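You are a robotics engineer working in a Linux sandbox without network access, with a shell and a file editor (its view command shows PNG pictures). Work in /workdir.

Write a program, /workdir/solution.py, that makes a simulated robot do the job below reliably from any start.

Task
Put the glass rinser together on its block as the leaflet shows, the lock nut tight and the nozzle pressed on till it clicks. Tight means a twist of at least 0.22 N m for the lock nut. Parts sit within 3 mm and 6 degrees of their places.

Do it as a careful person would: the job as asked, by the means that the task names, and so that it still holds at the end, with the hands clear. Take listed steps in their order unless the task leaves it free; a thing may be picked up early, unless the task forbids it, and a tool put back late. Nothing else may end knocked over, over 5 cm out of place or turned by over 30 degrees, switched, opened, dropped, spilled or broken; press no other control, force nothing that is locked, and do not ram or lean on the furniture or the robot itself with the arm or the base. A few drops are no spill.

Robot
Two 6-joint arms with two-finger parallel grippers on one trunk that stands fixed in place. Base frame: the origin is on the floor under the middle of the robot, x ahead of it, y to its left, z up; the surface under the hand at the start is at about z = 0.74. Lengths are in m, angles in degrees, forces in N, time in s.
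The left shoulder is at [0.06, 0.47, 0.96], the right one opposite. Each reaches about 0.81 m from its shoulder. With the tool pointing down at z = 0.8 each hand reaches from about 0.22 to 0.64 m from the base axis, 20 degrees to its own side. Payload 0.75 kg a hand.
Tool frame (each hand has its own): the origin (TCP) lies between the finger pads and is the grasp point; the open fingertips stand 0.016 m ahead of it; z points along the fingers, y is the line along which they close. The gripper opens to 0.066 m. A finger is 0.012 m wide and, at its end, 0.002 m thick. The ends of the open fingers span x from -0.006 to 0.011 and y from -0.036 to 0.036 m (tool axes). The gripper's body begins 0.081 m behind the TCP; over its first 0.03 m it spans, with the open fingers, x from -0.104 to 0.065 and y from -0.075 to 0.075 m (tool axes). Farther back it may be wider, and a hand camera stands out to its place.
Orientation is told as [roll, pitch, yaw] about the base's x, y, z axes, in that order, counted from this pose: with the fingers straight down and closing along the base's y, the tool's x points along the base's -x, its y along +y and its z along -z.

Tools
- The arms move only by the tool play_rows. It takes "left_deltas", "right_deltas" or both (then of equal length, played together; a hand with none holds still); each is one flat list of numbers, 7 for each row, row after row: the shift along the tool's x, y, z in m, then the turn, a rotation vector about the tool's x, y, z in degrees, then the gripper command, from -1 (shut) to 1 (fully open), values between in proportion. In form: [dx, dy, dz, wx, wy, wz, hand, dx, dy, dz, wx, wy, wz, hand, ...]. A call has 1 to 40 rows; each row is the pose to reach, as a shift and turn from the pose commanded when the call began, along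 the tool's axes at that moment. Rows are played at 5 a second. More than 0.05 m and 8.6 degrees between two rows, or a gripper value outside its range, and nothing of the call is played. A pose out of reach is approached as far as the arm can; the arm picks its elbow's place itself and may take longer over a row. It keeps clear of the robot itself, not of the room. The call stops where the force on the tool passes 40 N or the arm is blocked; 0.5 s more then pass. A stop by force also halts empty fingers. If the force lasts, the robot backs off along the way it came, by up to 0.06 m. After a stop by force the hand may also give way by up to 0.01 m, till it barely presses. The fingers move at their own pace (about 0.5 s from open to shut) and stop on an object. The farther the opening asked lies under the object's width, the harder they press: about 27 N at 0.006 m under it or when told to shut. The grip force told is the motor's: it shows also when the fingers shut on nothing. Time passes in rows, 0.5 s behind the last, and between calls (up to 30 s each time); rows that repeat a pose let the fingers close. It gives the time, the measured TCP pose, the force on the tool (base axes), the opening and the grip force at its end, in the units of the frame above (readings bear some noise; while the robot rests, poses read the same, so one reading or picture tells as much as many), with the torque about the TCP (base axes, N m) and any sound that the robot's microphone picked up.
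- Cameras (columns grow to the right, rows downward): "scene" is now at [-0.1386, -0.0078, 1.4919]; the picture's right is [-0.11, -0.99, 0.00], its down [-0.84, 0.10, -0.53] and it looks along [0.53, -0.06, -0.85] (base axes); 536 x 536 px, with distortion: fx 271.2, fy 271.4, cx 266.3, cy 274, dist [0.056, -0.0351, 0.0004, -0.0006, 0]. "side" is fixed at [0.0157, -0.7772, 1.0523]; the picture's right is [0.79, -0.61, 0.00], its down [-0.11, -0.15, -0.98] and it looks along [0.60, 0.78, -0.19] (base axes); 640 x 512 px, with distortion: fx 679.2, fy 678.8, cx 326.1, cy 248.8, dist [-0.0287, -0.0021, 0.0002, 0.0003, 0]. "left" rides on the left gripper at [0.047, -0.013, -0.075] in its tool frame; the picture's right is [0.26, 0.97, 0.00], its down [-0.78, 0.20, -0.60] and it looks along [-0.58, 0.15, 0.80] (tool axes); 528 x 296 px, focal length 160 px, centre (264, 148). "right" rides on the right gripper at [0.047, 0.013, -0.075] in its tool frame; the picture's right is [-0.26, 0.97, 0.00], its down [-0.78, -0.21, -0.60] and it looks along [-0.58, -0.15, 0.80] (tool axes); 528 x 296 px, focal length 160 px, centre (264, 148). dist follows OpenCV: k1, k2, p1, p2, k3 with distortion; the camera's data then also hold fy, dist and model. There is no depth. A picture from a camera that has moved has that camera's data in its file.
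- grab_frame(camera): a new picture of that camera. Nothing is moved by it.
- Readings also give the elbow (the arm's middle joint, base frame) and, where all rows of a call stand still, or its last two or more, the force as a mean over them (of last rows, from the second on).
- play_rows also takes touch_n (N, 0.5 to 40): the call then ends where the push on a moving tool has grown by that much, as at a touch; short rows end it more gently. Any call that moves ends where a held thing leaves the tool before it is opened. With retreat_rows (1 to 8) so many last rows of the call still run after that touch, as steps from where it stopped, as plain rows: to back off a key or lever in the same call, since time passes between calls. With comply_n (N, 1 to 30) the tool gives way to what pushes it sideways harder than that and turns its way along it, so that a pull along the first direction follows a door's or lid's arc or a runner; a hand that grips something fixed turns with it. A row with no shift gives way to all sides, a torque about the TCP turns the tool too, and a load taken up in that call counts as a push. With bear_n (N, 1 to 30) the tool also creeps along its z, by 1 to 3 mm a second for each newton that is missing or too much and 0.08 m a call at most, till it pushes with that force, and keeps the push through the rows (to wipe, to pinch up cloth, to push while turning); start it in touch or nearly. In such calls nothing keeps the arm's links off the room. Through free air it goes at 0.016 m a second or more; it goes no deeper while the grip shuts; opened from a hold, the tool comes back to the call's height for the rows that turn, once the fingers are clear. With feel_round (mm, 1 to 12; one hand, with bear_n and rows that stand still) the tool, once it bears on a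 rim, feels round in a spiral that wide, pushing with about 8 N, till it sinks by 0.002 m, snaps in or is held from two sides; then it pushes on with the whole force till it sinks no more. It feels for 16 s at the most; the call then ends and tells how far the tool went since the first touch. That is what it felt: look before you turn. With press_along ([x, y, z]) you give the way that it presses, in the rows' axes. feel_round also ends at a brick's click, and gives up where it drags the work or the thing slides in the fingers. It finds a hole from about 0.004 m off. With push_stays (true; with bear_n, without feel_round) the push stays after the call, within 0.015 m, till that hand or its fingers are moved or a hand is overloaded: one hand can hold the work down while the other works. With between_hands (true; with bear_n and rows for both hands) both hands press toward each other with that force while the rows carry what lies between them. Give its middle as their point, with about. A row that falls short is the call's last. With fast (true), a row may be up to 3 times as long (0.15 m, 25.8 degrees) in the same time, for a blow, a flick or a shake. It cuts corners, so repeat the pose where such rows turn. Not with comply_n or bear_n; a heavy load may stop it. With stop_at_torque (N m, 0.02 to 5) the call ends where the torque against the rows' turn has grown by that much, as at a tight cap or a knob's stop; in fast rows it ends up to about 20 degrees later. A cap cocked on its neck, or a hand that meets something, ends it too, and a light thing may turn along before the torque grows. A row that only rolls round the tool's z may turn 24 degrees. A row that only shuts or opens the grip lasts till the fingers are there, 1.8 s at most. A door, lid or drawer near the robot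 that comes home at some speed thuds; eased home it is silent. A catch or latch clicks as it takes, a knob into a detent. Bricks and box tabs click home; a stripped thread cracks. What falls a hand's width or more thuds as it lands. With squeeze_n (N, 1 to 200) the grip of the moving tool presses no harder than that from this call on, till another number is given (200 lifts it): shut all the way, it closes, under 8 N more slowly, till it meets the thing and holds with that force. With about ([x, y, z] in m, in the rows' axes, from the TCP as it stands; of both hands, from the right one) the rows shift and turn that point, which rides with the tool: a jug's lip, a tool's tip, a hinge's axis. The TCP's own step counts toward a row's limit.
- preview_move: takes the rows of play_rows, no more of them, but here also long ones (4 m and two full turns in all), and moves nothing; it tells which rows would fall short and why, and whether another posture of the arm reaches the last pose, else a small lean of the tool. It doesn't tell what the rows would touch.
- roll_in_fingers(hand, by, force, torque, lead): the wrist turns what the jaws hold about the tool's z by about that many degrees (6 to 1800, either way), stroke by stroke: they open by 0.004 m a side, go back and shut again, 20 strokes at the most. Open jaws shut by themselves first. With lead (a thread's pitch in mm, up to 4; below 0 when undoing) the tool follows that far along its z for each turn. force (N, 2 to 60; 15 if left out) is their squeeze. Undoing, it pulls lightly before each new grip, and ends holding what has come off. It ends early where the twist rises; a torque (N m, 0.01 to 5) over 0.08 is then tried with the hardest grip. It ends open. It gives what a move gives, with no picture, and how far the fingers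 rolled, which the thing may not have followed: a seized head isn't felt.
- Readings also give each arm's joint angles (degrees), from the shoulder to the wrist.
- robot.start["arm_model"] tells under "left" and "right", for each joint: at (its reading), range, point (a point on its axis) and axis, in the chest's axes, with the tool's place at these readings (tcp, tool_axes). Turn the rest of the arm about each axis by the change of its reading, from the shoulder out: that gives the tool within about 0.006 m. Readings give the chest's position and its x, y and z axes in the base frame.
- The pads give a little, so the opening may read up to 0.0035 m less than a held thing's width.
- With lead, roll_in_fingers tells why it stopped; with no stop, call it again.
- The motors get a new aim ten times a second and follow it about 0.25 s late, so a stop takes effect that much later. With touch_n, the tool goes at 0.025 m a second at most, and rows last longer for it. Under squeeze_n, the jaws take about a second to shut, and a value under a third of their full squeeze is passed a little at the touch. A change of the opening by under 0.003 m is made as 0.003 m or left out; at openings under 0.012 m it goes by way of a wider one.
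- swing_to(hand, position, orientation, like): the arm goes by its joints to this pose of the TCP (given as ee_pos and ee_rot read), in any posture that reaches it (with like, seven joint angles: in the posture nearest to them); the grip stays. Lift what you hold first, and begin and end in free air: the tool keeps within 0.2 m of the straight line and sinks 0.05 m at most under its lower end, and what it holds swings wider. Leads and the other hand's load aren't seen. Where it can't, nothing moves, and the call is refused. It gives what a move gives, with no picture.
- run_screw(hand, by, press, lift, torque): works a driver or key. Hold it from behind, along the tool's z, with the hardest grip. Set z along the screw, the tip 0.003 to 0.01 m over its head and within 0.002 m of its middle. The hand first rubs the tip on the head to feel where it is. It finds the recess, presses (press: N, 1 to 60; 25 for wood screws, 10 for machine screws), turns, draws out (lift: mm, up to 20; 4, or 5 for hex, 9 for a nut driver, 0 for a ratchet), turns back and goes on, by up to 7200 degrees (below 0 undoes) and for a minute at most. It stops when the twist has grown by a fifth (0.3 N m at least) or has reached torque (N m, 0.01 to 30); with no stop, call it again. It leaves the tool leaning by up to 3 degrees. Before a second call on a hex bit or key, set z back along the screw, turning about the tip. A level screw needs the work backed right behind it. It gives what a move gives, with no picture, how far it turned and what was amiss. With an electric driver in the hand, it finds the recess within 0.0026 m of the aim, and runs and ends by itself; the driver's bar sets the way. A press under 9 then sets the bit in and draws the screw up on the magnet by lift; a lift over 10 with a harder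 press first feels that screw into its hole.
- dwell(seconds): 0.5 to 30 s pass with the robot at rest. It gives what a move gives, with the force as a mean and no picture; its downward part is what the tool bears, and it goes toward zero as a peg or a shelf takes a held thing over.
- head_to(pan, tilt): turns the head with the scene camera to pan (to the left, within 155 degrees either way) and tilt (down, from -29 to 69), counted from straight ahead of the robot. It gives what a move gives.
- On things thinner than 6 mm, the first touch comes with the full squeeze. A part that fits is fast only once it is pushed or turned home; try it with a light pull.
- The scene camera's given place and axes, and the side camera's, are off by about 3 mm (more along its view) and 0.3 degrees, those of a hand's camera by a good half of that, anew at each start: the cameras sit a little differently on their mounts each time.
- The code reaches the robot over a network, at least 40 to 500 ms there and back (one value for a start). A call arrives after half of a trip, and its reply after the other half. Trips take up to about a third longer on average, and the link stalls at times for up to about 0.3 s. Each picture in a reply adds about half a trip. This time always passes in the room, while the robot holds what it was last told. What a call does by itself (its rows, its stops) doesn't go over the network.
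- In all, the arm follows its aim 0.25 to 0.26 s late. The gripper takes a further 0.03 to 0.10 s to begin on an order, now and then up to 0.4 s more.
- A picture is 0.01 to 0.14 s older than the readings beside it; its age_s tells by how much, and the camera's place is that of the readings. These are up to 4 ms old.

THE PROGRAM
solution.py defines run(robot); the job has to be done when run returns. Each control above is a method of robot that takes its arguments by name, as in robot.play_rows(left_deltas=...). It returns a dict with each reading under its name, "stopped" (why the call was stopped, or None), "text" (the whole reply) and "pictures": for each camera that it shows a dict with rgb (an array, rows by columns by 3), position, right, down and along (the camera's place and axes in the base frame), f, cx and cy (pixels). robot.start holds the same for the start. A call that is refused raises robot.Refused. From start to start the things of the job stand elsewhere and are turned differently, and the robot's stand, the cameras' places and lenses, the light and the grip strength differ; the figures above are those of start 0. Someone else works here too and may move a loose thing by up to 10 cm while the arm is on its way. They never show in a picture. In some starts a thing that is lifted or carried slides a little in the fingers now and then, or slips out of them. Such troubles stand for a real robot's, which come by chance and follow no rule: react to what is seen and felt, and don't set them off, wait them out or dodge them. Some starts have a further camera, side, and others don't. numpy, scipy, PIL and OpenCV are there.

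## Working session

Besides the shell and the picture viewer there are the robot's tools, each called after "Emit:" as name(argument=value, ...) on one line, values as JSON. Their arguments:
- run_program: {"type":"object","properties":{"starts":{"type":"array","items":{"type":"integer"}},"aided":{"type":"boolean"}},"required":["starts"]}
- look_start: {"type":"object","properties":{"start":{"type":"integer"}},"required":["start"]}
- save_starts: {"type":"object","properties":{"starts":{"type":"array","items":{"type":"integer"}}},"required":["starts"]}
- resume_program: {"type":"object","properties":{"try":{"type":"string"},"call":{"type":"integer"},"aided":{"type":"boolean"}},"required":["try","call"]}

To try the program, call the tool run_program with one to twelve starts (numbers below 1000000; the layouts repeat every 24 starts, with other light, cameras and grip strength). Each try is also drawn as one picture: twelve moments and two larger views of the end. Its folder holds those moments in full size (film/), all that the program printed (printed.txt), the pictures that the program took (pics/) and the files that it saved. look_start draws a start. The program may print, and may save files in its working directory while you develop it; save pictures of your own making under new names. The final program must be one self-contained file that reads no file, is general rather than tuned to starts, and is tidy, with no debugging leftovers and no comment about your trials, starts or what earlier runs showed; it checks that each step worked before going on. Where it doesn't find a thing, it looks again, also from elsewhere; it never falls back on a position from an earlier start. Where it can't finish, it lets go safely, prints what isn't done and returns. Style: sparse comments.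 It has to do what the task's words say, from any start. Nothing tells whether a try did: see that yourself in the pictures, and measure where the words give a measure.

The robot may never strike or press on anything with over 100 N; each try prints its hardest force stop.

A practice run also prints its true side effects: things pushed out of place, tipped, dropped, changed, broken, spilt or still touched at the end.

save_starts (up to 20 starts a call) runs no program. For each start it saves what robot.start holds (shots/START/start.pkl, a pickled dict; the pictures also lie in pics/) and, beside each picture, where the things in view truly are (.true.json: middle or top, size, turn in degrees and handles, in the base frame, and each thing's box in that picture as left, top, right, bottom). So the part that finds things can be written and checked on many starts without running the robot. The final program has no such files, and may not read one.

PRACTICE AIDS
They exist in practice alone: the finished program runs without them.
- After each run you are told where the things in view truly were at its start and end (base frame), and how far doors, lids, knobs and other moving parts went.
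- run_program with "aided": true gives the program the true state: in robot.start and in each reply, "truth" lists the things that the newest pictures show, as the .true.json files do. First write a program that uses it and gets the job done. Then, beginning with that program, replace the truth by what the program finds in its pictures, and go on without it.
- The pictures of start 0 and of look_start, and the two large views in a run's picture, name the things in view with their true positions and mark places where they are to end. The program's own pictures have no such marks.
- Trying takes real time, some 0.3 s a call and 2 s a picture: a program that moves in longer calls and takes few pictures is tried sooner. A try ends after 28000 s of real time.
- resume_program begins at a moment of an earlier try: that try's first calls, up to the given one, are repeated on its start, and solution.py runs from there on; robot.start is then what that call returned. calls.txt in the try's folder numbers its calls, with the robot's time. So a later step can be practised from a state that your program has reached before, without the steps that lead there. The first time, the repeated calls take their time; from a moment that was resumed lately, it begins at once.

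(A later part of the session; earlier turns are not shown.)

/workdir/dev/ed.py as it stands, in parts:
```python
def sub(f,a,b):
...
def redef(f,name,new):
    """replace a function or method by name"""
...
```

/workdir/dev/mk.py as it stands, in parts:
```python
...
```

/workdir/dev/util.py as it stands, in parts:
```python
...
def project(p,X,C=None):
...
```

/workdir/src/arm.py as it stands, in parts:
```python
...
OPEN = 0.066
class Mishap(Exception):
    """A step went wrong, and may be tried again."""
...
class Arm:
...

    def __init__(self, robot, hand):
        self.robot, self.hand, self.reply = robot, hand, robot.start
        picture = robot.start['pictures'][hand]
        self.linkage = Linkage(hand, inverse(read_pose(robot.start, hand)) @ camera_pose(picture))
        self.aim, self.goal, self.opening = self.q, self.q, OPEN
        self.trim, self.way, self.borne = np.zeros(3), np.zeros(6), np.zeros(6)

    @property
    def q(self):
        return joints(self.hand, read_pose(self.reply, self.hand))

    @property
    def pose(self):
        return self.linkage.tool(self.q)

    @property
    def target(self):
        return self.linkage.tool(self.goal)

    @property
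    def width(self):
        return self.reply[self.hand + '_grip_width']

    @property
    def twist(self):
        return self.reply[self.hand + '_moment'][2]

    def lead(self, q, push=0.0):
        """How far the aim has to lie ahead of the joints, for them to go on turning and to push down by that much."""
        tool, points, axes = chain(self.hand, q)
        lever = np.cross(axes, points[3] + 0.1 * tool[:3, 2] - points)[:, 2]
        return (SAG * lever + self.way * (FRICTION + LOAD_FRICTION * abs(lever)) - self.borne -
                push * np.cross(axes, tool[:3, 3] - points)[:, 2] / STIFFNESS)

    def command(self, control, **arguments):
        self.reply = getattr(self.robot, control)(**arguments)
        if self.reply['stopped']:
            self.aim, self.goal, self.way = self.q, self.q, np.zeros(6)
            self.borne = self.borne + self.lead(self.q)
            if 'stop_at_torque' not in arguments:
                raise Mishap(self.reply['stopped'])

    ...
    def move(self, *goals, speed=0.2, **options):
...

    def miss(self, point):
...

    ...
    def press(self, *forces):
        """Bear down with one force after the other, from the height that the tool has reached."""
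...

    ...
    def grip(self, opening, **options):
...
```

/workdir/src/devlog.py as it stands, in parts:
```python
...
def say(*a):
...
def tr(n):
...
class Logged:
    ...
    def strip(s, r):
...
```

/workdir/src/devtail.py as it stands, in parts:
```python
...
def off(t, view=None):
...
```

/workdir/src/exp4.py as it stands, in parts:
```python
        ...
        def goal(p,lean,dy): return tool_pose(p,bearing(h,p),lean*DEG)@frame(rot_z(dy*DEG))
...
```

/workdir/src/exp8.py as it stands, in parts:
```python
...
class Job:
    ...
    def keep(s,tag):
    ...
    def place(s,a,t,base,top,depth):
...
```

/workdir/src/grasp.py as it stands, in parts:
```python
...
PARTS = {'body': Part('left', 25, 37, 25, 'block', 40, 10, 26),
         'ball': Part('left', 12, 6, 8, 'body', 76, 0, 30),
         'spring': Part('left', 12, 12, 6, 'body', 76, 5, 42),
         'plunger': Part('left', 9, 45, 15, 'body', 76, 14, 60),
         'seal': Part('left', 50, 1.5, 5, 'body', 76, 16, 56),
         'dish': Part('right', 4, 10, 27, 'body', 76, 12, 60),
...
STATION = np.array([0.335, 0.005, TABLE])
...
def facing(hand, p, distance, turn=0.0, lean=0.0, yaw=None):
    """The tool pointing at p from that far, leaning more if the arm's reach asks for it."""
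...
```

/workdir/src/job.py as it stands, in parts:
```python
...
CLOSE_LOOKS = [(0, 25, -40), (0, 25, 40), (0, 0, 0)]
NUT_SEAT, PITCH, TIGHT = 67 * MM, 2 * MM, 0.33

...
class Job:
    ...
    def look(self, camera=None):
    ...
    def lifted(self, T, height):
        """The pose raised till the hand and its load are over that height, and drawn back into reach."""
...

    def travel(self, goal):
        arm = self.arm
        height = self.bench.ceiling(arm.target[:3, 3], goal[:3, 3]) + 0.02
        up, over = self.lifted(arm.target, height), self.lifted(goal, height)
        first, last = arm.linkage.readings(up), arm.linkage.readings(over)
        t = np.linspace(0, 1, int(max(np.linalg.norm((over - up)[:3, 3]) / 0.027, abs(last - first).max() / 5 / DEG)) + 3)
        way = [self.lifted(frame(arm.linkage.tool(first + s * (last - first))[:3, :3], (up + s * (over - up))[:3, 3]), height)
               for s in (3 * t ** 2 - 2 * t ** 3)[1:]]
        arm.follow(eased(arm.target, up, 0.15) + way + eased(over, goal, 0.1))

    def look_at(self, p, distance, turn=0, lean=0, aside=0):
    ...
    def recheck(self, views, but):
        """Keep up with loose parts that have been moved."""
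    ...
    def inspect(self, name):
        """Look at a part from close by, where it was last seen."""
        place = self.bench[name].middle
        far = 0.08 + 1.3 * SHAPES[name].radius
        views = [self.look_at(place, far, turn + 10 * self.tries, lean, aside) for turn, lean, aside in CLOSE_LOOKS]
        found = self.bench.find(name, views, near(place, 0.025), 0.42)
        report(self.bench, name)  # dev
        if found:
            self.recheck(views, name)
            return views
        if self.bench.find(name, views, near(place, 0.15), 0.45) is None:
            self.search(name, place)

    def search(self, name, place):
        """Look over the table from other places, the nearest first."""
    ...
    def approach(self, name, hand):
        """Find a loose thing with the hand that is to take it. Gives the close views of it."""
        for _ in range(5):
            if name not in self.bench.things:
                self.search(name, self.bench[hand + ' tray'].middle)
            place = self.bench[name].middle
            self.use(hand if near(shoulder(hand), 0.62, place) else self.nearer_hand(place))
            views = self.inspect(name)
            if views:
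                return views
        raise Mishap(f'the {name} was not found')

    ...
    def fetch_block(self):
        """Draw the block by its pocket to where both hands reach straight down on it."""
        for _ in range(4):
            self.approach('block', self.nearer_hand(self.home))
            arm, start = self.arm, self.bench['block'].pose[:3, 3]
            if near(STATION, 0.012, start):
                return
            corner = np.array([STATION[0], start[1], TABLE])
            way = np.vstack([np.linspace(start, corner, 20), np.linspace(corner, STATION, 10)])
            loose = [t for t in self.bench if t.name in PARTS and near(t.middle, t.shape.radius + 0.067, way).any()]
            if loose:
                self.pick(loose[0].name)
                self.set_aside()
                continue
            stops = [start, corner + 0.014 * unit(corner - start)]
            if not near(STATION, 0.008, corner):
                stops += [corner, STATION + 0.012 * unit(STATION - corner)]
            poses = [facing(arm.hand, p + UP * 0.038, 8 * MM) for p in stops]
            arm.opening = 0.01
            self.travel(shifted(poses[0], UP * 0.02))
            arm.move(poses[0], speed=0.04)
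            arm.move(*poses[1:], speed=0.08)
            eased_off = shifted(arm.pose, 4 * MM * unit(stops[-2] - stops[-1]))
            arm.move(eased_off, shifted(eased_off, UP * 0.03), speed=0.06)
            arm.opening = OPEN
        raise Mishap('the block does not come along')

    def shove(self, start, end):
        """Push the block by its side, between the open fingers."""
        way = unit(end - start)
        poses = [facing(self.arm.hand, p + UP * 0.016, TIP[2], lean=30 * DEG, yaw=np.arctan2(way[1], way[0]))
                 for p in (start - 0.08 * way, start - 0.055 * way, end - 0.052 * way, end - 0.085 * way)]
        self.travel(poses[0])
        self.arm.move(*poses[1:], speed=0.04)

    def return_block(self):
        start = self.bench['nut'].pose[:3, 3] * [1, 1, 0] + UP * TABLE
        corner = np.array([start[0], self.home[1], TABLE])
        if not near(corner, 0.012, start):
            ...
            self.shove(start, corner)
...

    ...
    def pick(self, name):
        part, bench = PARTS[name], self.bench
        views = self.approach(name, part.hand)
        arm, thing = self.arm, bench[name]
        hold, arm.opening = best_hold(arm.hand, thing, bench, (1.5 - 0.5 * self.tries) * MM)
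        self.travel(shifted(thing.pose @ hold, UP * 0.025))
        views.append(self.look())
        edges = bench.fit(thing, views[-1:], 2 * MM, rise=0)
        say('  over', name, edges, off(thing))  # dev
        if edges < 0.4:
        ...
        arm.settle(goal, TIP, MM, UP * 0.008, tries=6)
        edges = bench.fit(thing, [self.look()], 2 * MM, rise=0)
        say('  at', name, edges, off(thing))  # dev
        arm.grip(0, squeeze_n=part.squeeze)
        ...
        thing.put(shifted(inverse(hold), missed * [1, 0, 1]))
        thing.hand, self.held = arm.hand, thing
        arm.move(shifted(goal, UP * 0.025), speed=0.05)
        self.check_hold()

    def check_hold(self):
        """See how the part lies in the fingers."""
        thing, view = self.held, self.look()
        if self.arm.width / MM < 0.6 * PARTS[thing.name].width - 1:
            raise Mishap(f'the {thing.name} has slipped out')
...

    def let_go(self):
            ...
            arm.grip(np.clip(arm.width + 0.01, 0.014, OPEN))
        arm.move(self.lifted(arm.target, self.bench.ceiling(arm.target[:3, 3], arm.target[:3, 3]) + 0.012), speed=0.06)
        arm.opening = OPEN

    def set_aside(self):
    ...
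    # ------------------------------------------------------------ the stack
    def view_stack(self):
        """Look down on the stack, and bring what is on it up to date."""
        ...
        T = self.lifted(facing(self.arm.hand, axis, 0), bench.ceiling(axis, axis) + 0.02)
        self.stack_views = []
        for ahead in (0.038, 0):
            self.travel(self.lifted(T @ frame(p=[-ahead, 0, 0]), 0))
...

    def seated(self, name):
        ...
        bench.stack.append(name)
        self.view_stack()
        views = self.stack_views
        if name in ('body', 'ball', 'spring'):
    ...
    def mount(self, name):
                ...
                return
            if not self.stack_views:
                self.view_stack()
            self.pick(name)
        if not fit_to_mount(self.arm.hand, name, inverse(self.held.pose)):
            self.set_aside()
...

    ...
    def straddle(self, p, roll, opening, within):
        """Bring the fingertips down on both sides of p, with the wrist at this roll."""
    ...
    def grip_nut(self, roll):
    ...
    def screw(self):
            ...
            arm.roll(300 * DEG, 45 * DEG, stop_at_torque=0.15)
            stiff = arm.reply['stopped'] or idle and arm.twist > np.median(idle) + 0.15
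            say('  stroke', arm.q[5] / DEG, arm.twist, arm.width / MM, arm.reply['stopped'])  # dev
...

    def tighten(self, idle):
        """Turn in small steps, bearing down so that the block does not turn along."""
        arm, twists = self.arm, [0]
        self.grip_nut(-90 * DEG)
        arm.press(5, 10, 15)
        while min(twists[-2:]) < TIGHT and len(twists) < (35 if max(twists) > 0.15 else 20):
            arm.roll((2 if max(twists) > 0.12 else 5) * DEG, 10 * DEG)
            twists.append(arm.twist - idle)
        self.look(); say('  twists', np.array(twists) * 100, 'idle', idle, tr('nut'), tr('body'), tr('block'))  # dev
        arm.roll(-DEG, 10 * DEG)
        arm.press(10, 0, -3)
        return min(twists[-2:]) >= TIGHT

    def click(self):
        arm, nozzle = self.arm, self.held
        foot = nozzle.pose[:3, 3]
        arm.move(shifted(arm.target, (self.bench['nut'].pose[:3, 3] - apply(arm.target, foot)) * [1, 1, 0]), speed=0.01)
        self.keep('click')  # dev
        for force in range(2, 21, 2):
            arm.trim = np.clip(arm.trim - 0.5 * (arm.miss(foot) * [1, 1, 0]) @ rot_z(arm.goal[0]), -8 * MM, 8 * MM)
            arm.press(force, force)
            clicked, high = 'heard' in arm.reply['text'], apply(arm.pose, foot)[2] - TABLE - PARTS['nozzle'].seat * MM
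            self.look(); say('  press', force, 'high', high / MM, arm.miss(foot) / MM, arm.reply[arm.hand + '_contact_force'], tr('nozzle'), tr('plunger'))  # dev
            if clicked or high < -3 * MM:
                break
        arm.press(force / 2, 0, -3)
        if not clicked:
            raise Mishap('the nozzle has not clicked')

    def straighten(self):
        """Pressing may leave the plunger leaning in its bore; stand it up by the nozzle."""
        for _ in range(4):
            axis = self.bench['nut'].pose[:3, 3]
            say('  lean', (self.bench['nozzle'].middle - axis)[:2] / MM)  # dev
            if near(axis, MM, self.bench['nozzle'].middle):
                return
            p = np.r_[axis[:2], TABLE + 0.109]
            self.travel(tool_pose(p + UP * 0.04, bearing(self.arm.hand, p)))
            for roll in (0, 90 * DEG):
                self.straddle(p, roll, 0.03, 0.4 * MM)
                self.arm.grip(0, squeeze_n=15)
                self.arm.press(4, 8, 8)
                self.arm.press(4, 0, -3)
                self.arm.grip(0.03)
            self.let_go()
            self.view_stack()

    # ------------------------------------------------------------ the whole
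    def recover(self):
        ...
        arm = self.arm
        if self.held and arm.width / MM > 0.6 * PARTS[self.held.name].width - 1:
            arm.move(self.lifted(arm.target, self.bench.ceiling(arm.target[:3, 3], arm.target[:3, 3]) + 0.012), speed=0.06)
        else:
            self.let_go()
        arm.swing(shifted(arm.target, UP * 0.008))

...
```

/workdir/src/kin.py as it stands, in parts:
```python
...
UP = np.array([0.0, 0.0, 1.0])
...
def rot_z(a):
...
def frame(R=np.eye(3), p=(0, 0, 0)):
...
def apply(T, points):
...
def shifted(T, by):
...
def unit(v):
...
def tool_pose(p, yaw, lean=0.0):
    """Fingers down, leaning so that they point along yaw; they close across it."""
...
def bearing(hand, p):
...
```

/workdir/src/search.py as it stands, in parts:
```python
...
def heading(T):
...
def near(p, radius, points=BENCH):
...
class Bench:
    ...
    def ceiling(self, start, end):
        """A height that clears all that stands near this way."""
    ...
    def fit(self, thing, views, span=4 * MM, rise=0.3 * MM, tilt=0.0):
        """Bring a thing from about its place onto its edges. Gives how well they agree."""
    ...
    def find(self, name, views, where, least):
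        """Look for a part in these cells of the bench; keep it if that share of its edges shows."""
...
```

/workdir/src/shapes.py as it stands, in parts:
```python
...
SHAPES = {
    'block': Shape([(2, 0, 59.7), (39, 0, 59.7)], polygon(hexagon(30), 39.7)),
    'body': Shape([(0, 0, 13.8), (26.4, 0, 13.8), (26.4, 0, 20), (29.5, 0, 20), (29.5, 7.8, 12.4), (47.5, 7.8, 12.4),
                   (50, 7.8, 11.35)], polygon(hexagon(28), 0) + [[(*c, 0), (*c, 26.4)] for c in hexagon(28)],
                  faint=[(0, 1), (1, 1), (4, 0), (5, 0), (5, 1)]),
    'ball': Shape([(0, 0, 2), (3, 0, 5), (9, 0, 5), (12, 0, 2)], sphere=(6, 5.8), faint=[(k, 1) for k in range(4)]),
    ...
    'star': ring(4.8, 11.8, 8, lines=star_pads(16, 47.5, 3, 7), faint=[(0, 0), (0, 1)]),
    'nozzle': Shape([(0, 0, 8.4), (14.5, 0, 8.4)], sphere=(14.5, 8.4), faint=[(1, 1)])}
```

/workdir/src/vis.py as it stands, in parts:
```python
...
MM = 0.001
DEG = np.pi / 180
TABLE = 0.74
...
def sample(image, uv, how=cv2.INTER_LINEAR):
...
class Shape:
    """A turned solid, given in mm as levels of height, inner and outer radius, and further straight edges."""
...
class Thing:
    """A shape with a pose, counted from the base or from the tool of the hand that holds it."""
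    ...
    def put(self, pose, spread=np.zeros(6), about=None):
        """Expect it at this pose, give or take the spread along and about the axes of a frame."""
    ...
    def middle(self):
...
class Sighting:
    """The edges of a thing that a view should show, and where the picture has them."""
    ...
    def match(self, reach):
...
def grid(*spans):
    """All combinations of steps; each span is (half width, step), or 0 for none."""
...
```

View /workdir/dev/m.png

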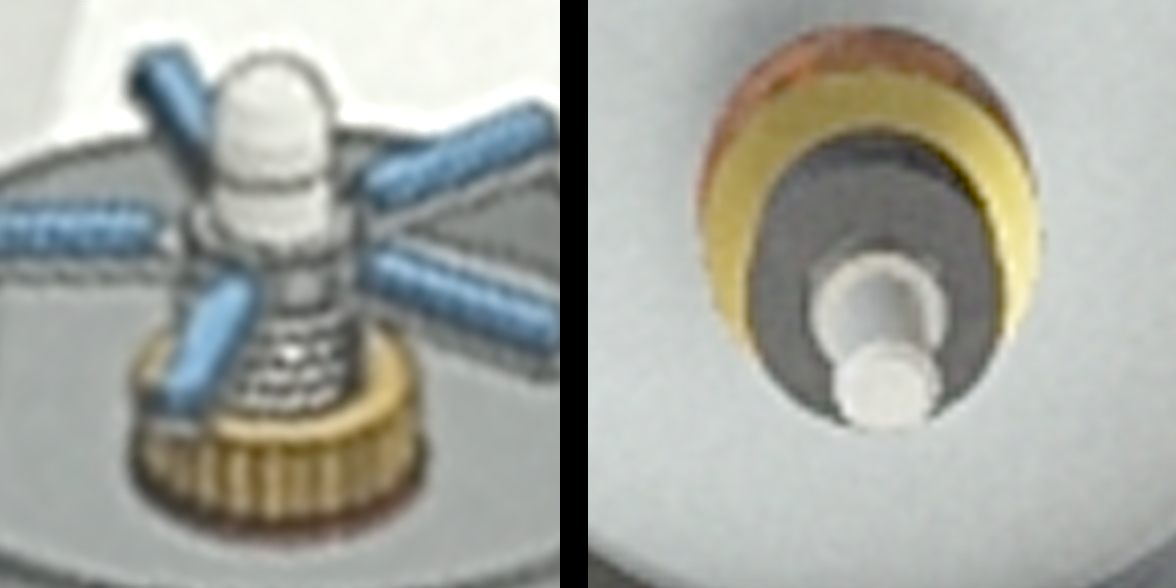

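```bash
cd /workdir/src; python3 - <<'E'
exec(open('../dev/ed.py').read())
sub('shapes',"Shape([(0, 0, 8.4), (14.5, 0, 8.4)], sphere=(14.5, 8.4), faint=[(1, 1)])","Shape([(0, 0, 8.4), (14.5, 0, 8.4), (23, 0, 2)], sphere=(14.5, 8.4), faint=[(1, 1), (2, 1)])")
sub('arm',"self.aim, self.goal, self.opening = self.q, self.q, OPEN","self.aim, self.goal, self.opening, self.snapped = self.q, self.q, OPEN, False")
sub('arm',"""        if self.reply['stopped']:
""","""        self.snapped |= any(line.startswith('heard') and ('snap' in line or 'click' in line)
                            for line in self.reply['text'].splitlines())
        if self.reply['stopped']:
""")
sub('job',"stiff = arm.reply['stopped'] or idle and arm.twist > np.median(idle) + 0.15","stiff = arm.reply['stopped'] or arm.twist > np.median(idle or [0.2]) + 0.15")
redef('job','tighten','''
    def tighten(self, idle):
        """Turn in small steps, bearing down so that the block does not turn along. Gives whether the nut is tight."""
        arm, twists, tight = self.arm, [0], False
        self.grip_nut(-90 * DEG)
        arm.press(5, 10, 15)
        while not tight and len(twists) < (35 if max(twists) > 0.15 else 20):
            arm.roll((2 if max(twists) > 0.12 else 5) * DEG, 10 * DEG)
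            twists.append(arm.twist - idle)
            tight = min(twists[-3:]) > 1.5 * TIGHT or sum(twists[-8:]) / 8 > 1.25 * TIGHT
        self.look(); say('  twists', np.array(twists) * 100, 'idle', idle, tr('nut'), tr('body'), tr('block'))  # dev
        arm.roll(-DEG, 10 * DEG)
        arm.press(10, 0, -3)
        return tight
''')
sub('job',"2 * MM, 0.33","2 * MM, 0.22")
redef('job','click','''
    def click(self):
        arm, foot = self.arm, self.held.pose[:3, 3]
        arm.move(shifted(arm.target, (self.axis - apply(arm.target, foot)) * [1, 1, 0]), speed=0.01)
        self.keep('click')  # dev
        for force in range(2, 21, 2):
            arm.trim = np.clip(arm.trim - 0.5 * (arm.miss(foot) * [1, 1, 0]) @ rot_z(arm.goal[0]), -8 * MM, 8 * MM)
            arm.press(force, force)
            high = apply(arm.pose, foot)[2] - TABLE - PARTS['nozzle'].seat * MM
            self.look(); say('  press', force, 'high', high / MM, arm.miss(foot) / MM, arm.reply[arm.hand + '_contact_force'], tr('nozzle'), tr('plunger'))  # dev
            if arm.snapped or high < -3 * MM:
                break
        arm.press(force / 2, 0, -3)
        if not arm.snapped:
            raise Mishap('the nozzle has not clicked')
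''')
redef('job','view_stack','''
    @property
    def axis(self):
        """Where the stack stands on the table."""
        name = [name for name in ('block', 'body', 'dish') if name in self.bench.stack][-1]
        return np.r_[self.bench[name].pose[:2, 3], TABLE]

    def view_stack(self):
        """Look down on the stack from two places."""
        T = self.lifted(facing(self.arm.hand, self.axis, 0), max(self.bench.ceiling(self.axis, self.axis), TABLE + 0.07) + 0.02)
        self.stack_views = []
        for ahead in (0.038, 0):
            self.travel(self.lifted(T @ frame(p=[-ahead, 0, 0]), 0))
            self.stack_views.append(self.look())

    def follow_stack(self):
        """Bring the places of the mounted parts up to date."""
        bench = self.bench
        for name in bench.stack:
            if name not in ('ball', 'spring') and max(Sighting(v, bench[name], bench).share for v in self.stack_views) > 0.15:
                edges = bench.fit(bench[name], self.stack_views, 3 * MM, 0, 3 * DEG * (name in ('plunger', 'star')))
                say('  stack', name, edges, off(bench[name]))  # dev
        if bench.stack == ['block']:
            bench.turn(bench['block'], self.stack_views)
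''')
redef('job','seated','''
    def bore_redness(self):
        mouth = apply(self.bench['body'].pose, grid((3 * MM, MM), (3 * MM, MM), 0) + UP * 0.049)
        red, green, _ = np.mean([np.log(sample(view.rgb, view.project(mouth)) / self.bench.whites[view.name] + 6)
                                 for view in self.stack_views], (0, 1))
        say('  bore', float(red - green), 'before', float(self.bore))  # dev
        return red - green

    def seated(self, name):
        """Whether the part is to be seen in its place. If it hangs higher up on the stack, it is noted there."""
        bench, part = self.bench, PARTS[name]
        self.view_stack()
        views, last_seen = self.stack_views, bench.things.get(name)
        seat = apply(bench[part.on].pose, UP * (TABLE + part.seat * MM - bench[part.on].pose[2, 3]))
        turn = heading((last_seen if name == 'star' and last_seen else bench[part.on]).pose)
        thing = bench.things[name] = Thing(name, SHAPES[name], frame(rot_z(turn), seat))
        if name in ('ball', 'spring'):
            seen = (self.bore_redness() - self.bore) * (1 if name == 'ball' else -1) > 0.12
        else:
            fits = []
            for rise in (0, *np.arange(4, part.entry - part.seat + 3, 3)):
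                thing.put(frame(rot_z(turn), seat + UP * rise * MM))
                fits.append((bench.fit(thing, views, (6 if rise else 2.5) * MM, 1.5 * MM, 3 * DEG) - 0.08 * (rise > 0), thing.pose))
            edges, pose = max(fits, key=lambda fit: fit[0])
            thing.put(pose)
            seen = edges > 0.42
            say('  SEATED?', name, np.array([f[0] for f in fits]) * 100, 'high', (pose[2, 3] - seat[2]) / MM, off(thing))  # dev
        if seen and thing.pose[2, 3] < seat[2] + 3.5 * MM:
            thing.put(frame(thing.pose[:3, :3] if name == 'star' else rot_z(turn), [*thing.middle[:2], seat[2]]))
            bench.stack.append(name)
        elif not seen:
            bench.things[name] = last_seen or thing
            if near(self.axis, 0.02, bench[name].middle):
                self.lose(bench[name])
        self.follow_stack()
        if bench.stack[-1] == name and name in ('body', 'ball'):
            self.bore = self.bore_redness()
        return name in bench.stack

    def lose(self, thing):
        """Expect the part on the table, under where it was last."""
        thing.put(frame(p=[*thing.middle[:2], TABLE]))
''')
sub('job','''            if not self.stack_views:
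                self.view_stack()
''','''            if not self.stack_views:
                self.view_stack()
                self.follow_stack()
''')
sub('job','''                    self.view_stack()
                    return''','''                    self.stack_views = []
                    return''')
sub('job','''        views = self.approach(name, part.hand)
        arm, thing = self.arm, bench[name]
''','''        if not (name in bench.things and near(self.axis, 0.01, bench[name].middle) and bench[name].pose[2, 3] > TABLE + 0.02):
            self.approach(name, part.hand)
        arm, thing = self.arm, bench[name]
''')
sub('job','''        views.append(self.look())
        edges = bench.fit(thing, views[-1:], 2 * MM, rise=0)
''','''        edges = bench.fit(thing, [self.look()], 2 * MM, rise=0)
''')
sub('job','''        thing.hand, self.held = arm.hand, thing
''','''        thing.hand, self.held, arm.snapped = arm.hand, thing, False
''')
sub('job','''        """Find a loose thing with the hand that is to take it. Gives the close views of it."""''','''        """Find a loose thing with the hand that is to take it."""''')
sub('job','''            views = self.inspect(name)
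            if views:
                return views
''','''            if self.inspect(name):
                return
''')
sub('job','''            self.recheck(views, name)
            return views
        if self.bench.find(name, views, near(place, 0.15), 0.45) is None:
            self.search(name, place)
''','''            self.recheck(views, name)
        elif not self.bench.find(name, views, near(place, 0.15), 0.42):
            self.search(name, place)
        return found
''')
sub('job','''        if self.held and arm.width / MM > 0.6 * PARTS[self.held.name].width - 1:
            arm.move(self.lifted(arm.target, self.bench.ceiling(arm.target[:3, 3], arm.target[:3, 3]) + 0.012), speed=0.06)
        else:
            self.let_go()
''','''        thing, fast = self.held, self.held and self.held.name == 'nozzle' and arm.snapped
        if self.holding and not fast:
            self.rise()
        else:
            self.let_go()
            if thing and not fast:
                self.lose(thing)
''')
sub('job','''        arm.move(self.lifted(arm.target, self.bench.ceiling(arm.target[:3, 3], arm.target[:3, 3]) + 0.012), speed=0.06)
        arm.opening = OPEN
''','''        self.rise()
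        arm.opening = OPEN
''')
sub('job','''    def travel(self, goal):''','''    def rise(self):
        T = self.arm.target
        self.arm.move(self.lifted(T, self.bench.ceiling(T[:3, 3], T[:3, 3]) + 0.012), speed=0.06)

    def travel(self, goal):''')
sub('job','''    def check_hold(self):''','''    @property
    def holding(self):
        return self.held and self.arm.opening == 0 and self.arm.width / MM > 0.6 * PARTS[self.held.name].width - 1

    def check_hold(self):''')
sub('job','''        if self.arm.width / MM < 0.6 * PARTS[thing.name].width - 1:''','''        if not self.holding:''')
sub('job',"start = self.bench['nut'].pose[:3, 3] * [1, 1, 0] + UP * TABLE","start = self.axis")
sub('job',"start - 0.08 * way, start - 0.055 * way, end - 0.052 * way, end - 0.085 * way","start - 0.07 * way, start - 0.055 * way, end - 0.045 * way, end - 0.085 * way")
redef('job','straighten','''
    def straighten(self):
        """Pressing may leave the plunger leaning in its bore; stand it up by the nozzle."""
        [self.look_at(self.axis + UP * 0.09, 0.08, 0, 50, a) for a in (-25, 25)]  # dev
        say('  lean', (self.bench['nozzle'].middle - self.axis)[:2] / MM, *[tr(n) for n in ('nut', 'boot', 'plunger', 'star', 'nozzle')])  # dev
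        for _ in range(2):
            if near(self.axis, 2.5 * MM, self.bench['nozzle'].middle):
                return
            p = self.axis + UP * 0.109
            self.travel(tool_pose(p + UP * 0.04, bearing(self.arm.hand, p)))
            for roll in (0, 90 * DEG):
                self.straddle(p, roll, 0.03, 0.5 * MM)
                self.arm.grip(0, squeeze_n=15)
                self.arm.grip(0.03)
            self.let_go()
            self.view_stack()
            self.follow_stack()
            say('  lean', (self.bench['nozzle'].middle - self.axis)[:2] / MM, *[tr(n) for n in ('nut', 'boot', 'plunger', 'star', 'nozzle')])  # dev
''')
sub('job','''            arm.opening = OPEN
        raise Mishap('the block does not''','''            arm.opening = OPEN
            self.bench['block'].put(shifted(self.bench['block'].pose, STATION - start))
        raise Mishap('the block does not''')
sub('job',"if near(STATION, 0.012, start):","if near(STATION, 0.014, start):")
sub('job',"corner + 0.014 * unit(corner - start)]","corner + 0.022 * unit(corner - start)]")
E
python3 ../dev/mk.py; cat > ../dev/sum.py <<'E'
# sum.py runprefix : one short report a try
from util import *
import re
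N={'valve body':791,'valve ball':776,'valve spring':791,'plunger':827,'rubber seal':798,'drip dish':810,'fibre washer':805.5,'lock nut':813,'rubber boot':827,'press star':840,'spray nozzle':856}
for d in sorted(glob.glob(f'/workdir/runs/{sys.argv[1]}_start*'),key=lambda d:int(d.split('start')[1])):
    n=int(d.split('start')[1]); txt=open(d+'/dev.txt').read().split('\n'); out=[]; tag=''
    for l in txt:
        if l.startswith('STATE'): tag=l.split()[1]
        if l.startswith('MISHAP'): out.append(f'{tag}: {l[7:55]}')
        elif 'Error' in l: out.append(l[:100])
        elif re.match(r'\s+!',l) and 'snap' not in l and 'torque grew' not in l: out.append(tag+l[2:75])
        elif l.startswith('  search'): out.append('search')
        elif l.startswith('  moved'): out.append(l.strip())
    print(f'== {n} (L{n%24}) {txt[-2]} | '+open(d+'/printed.txt').read()[:110].strip()); 
    o=[]
    for x in out:
        if o and o[-1][0]==x: o[-1][1]+=1
        else: o.append([x,1])
    if o: print('   '+'; '.join(x+(f' x{k}' if k>1 else '') for x,k in o)[:int(sys.argv[2]) if len(sys.argv)>2 else 600])
E
```

```text
(no output)
```

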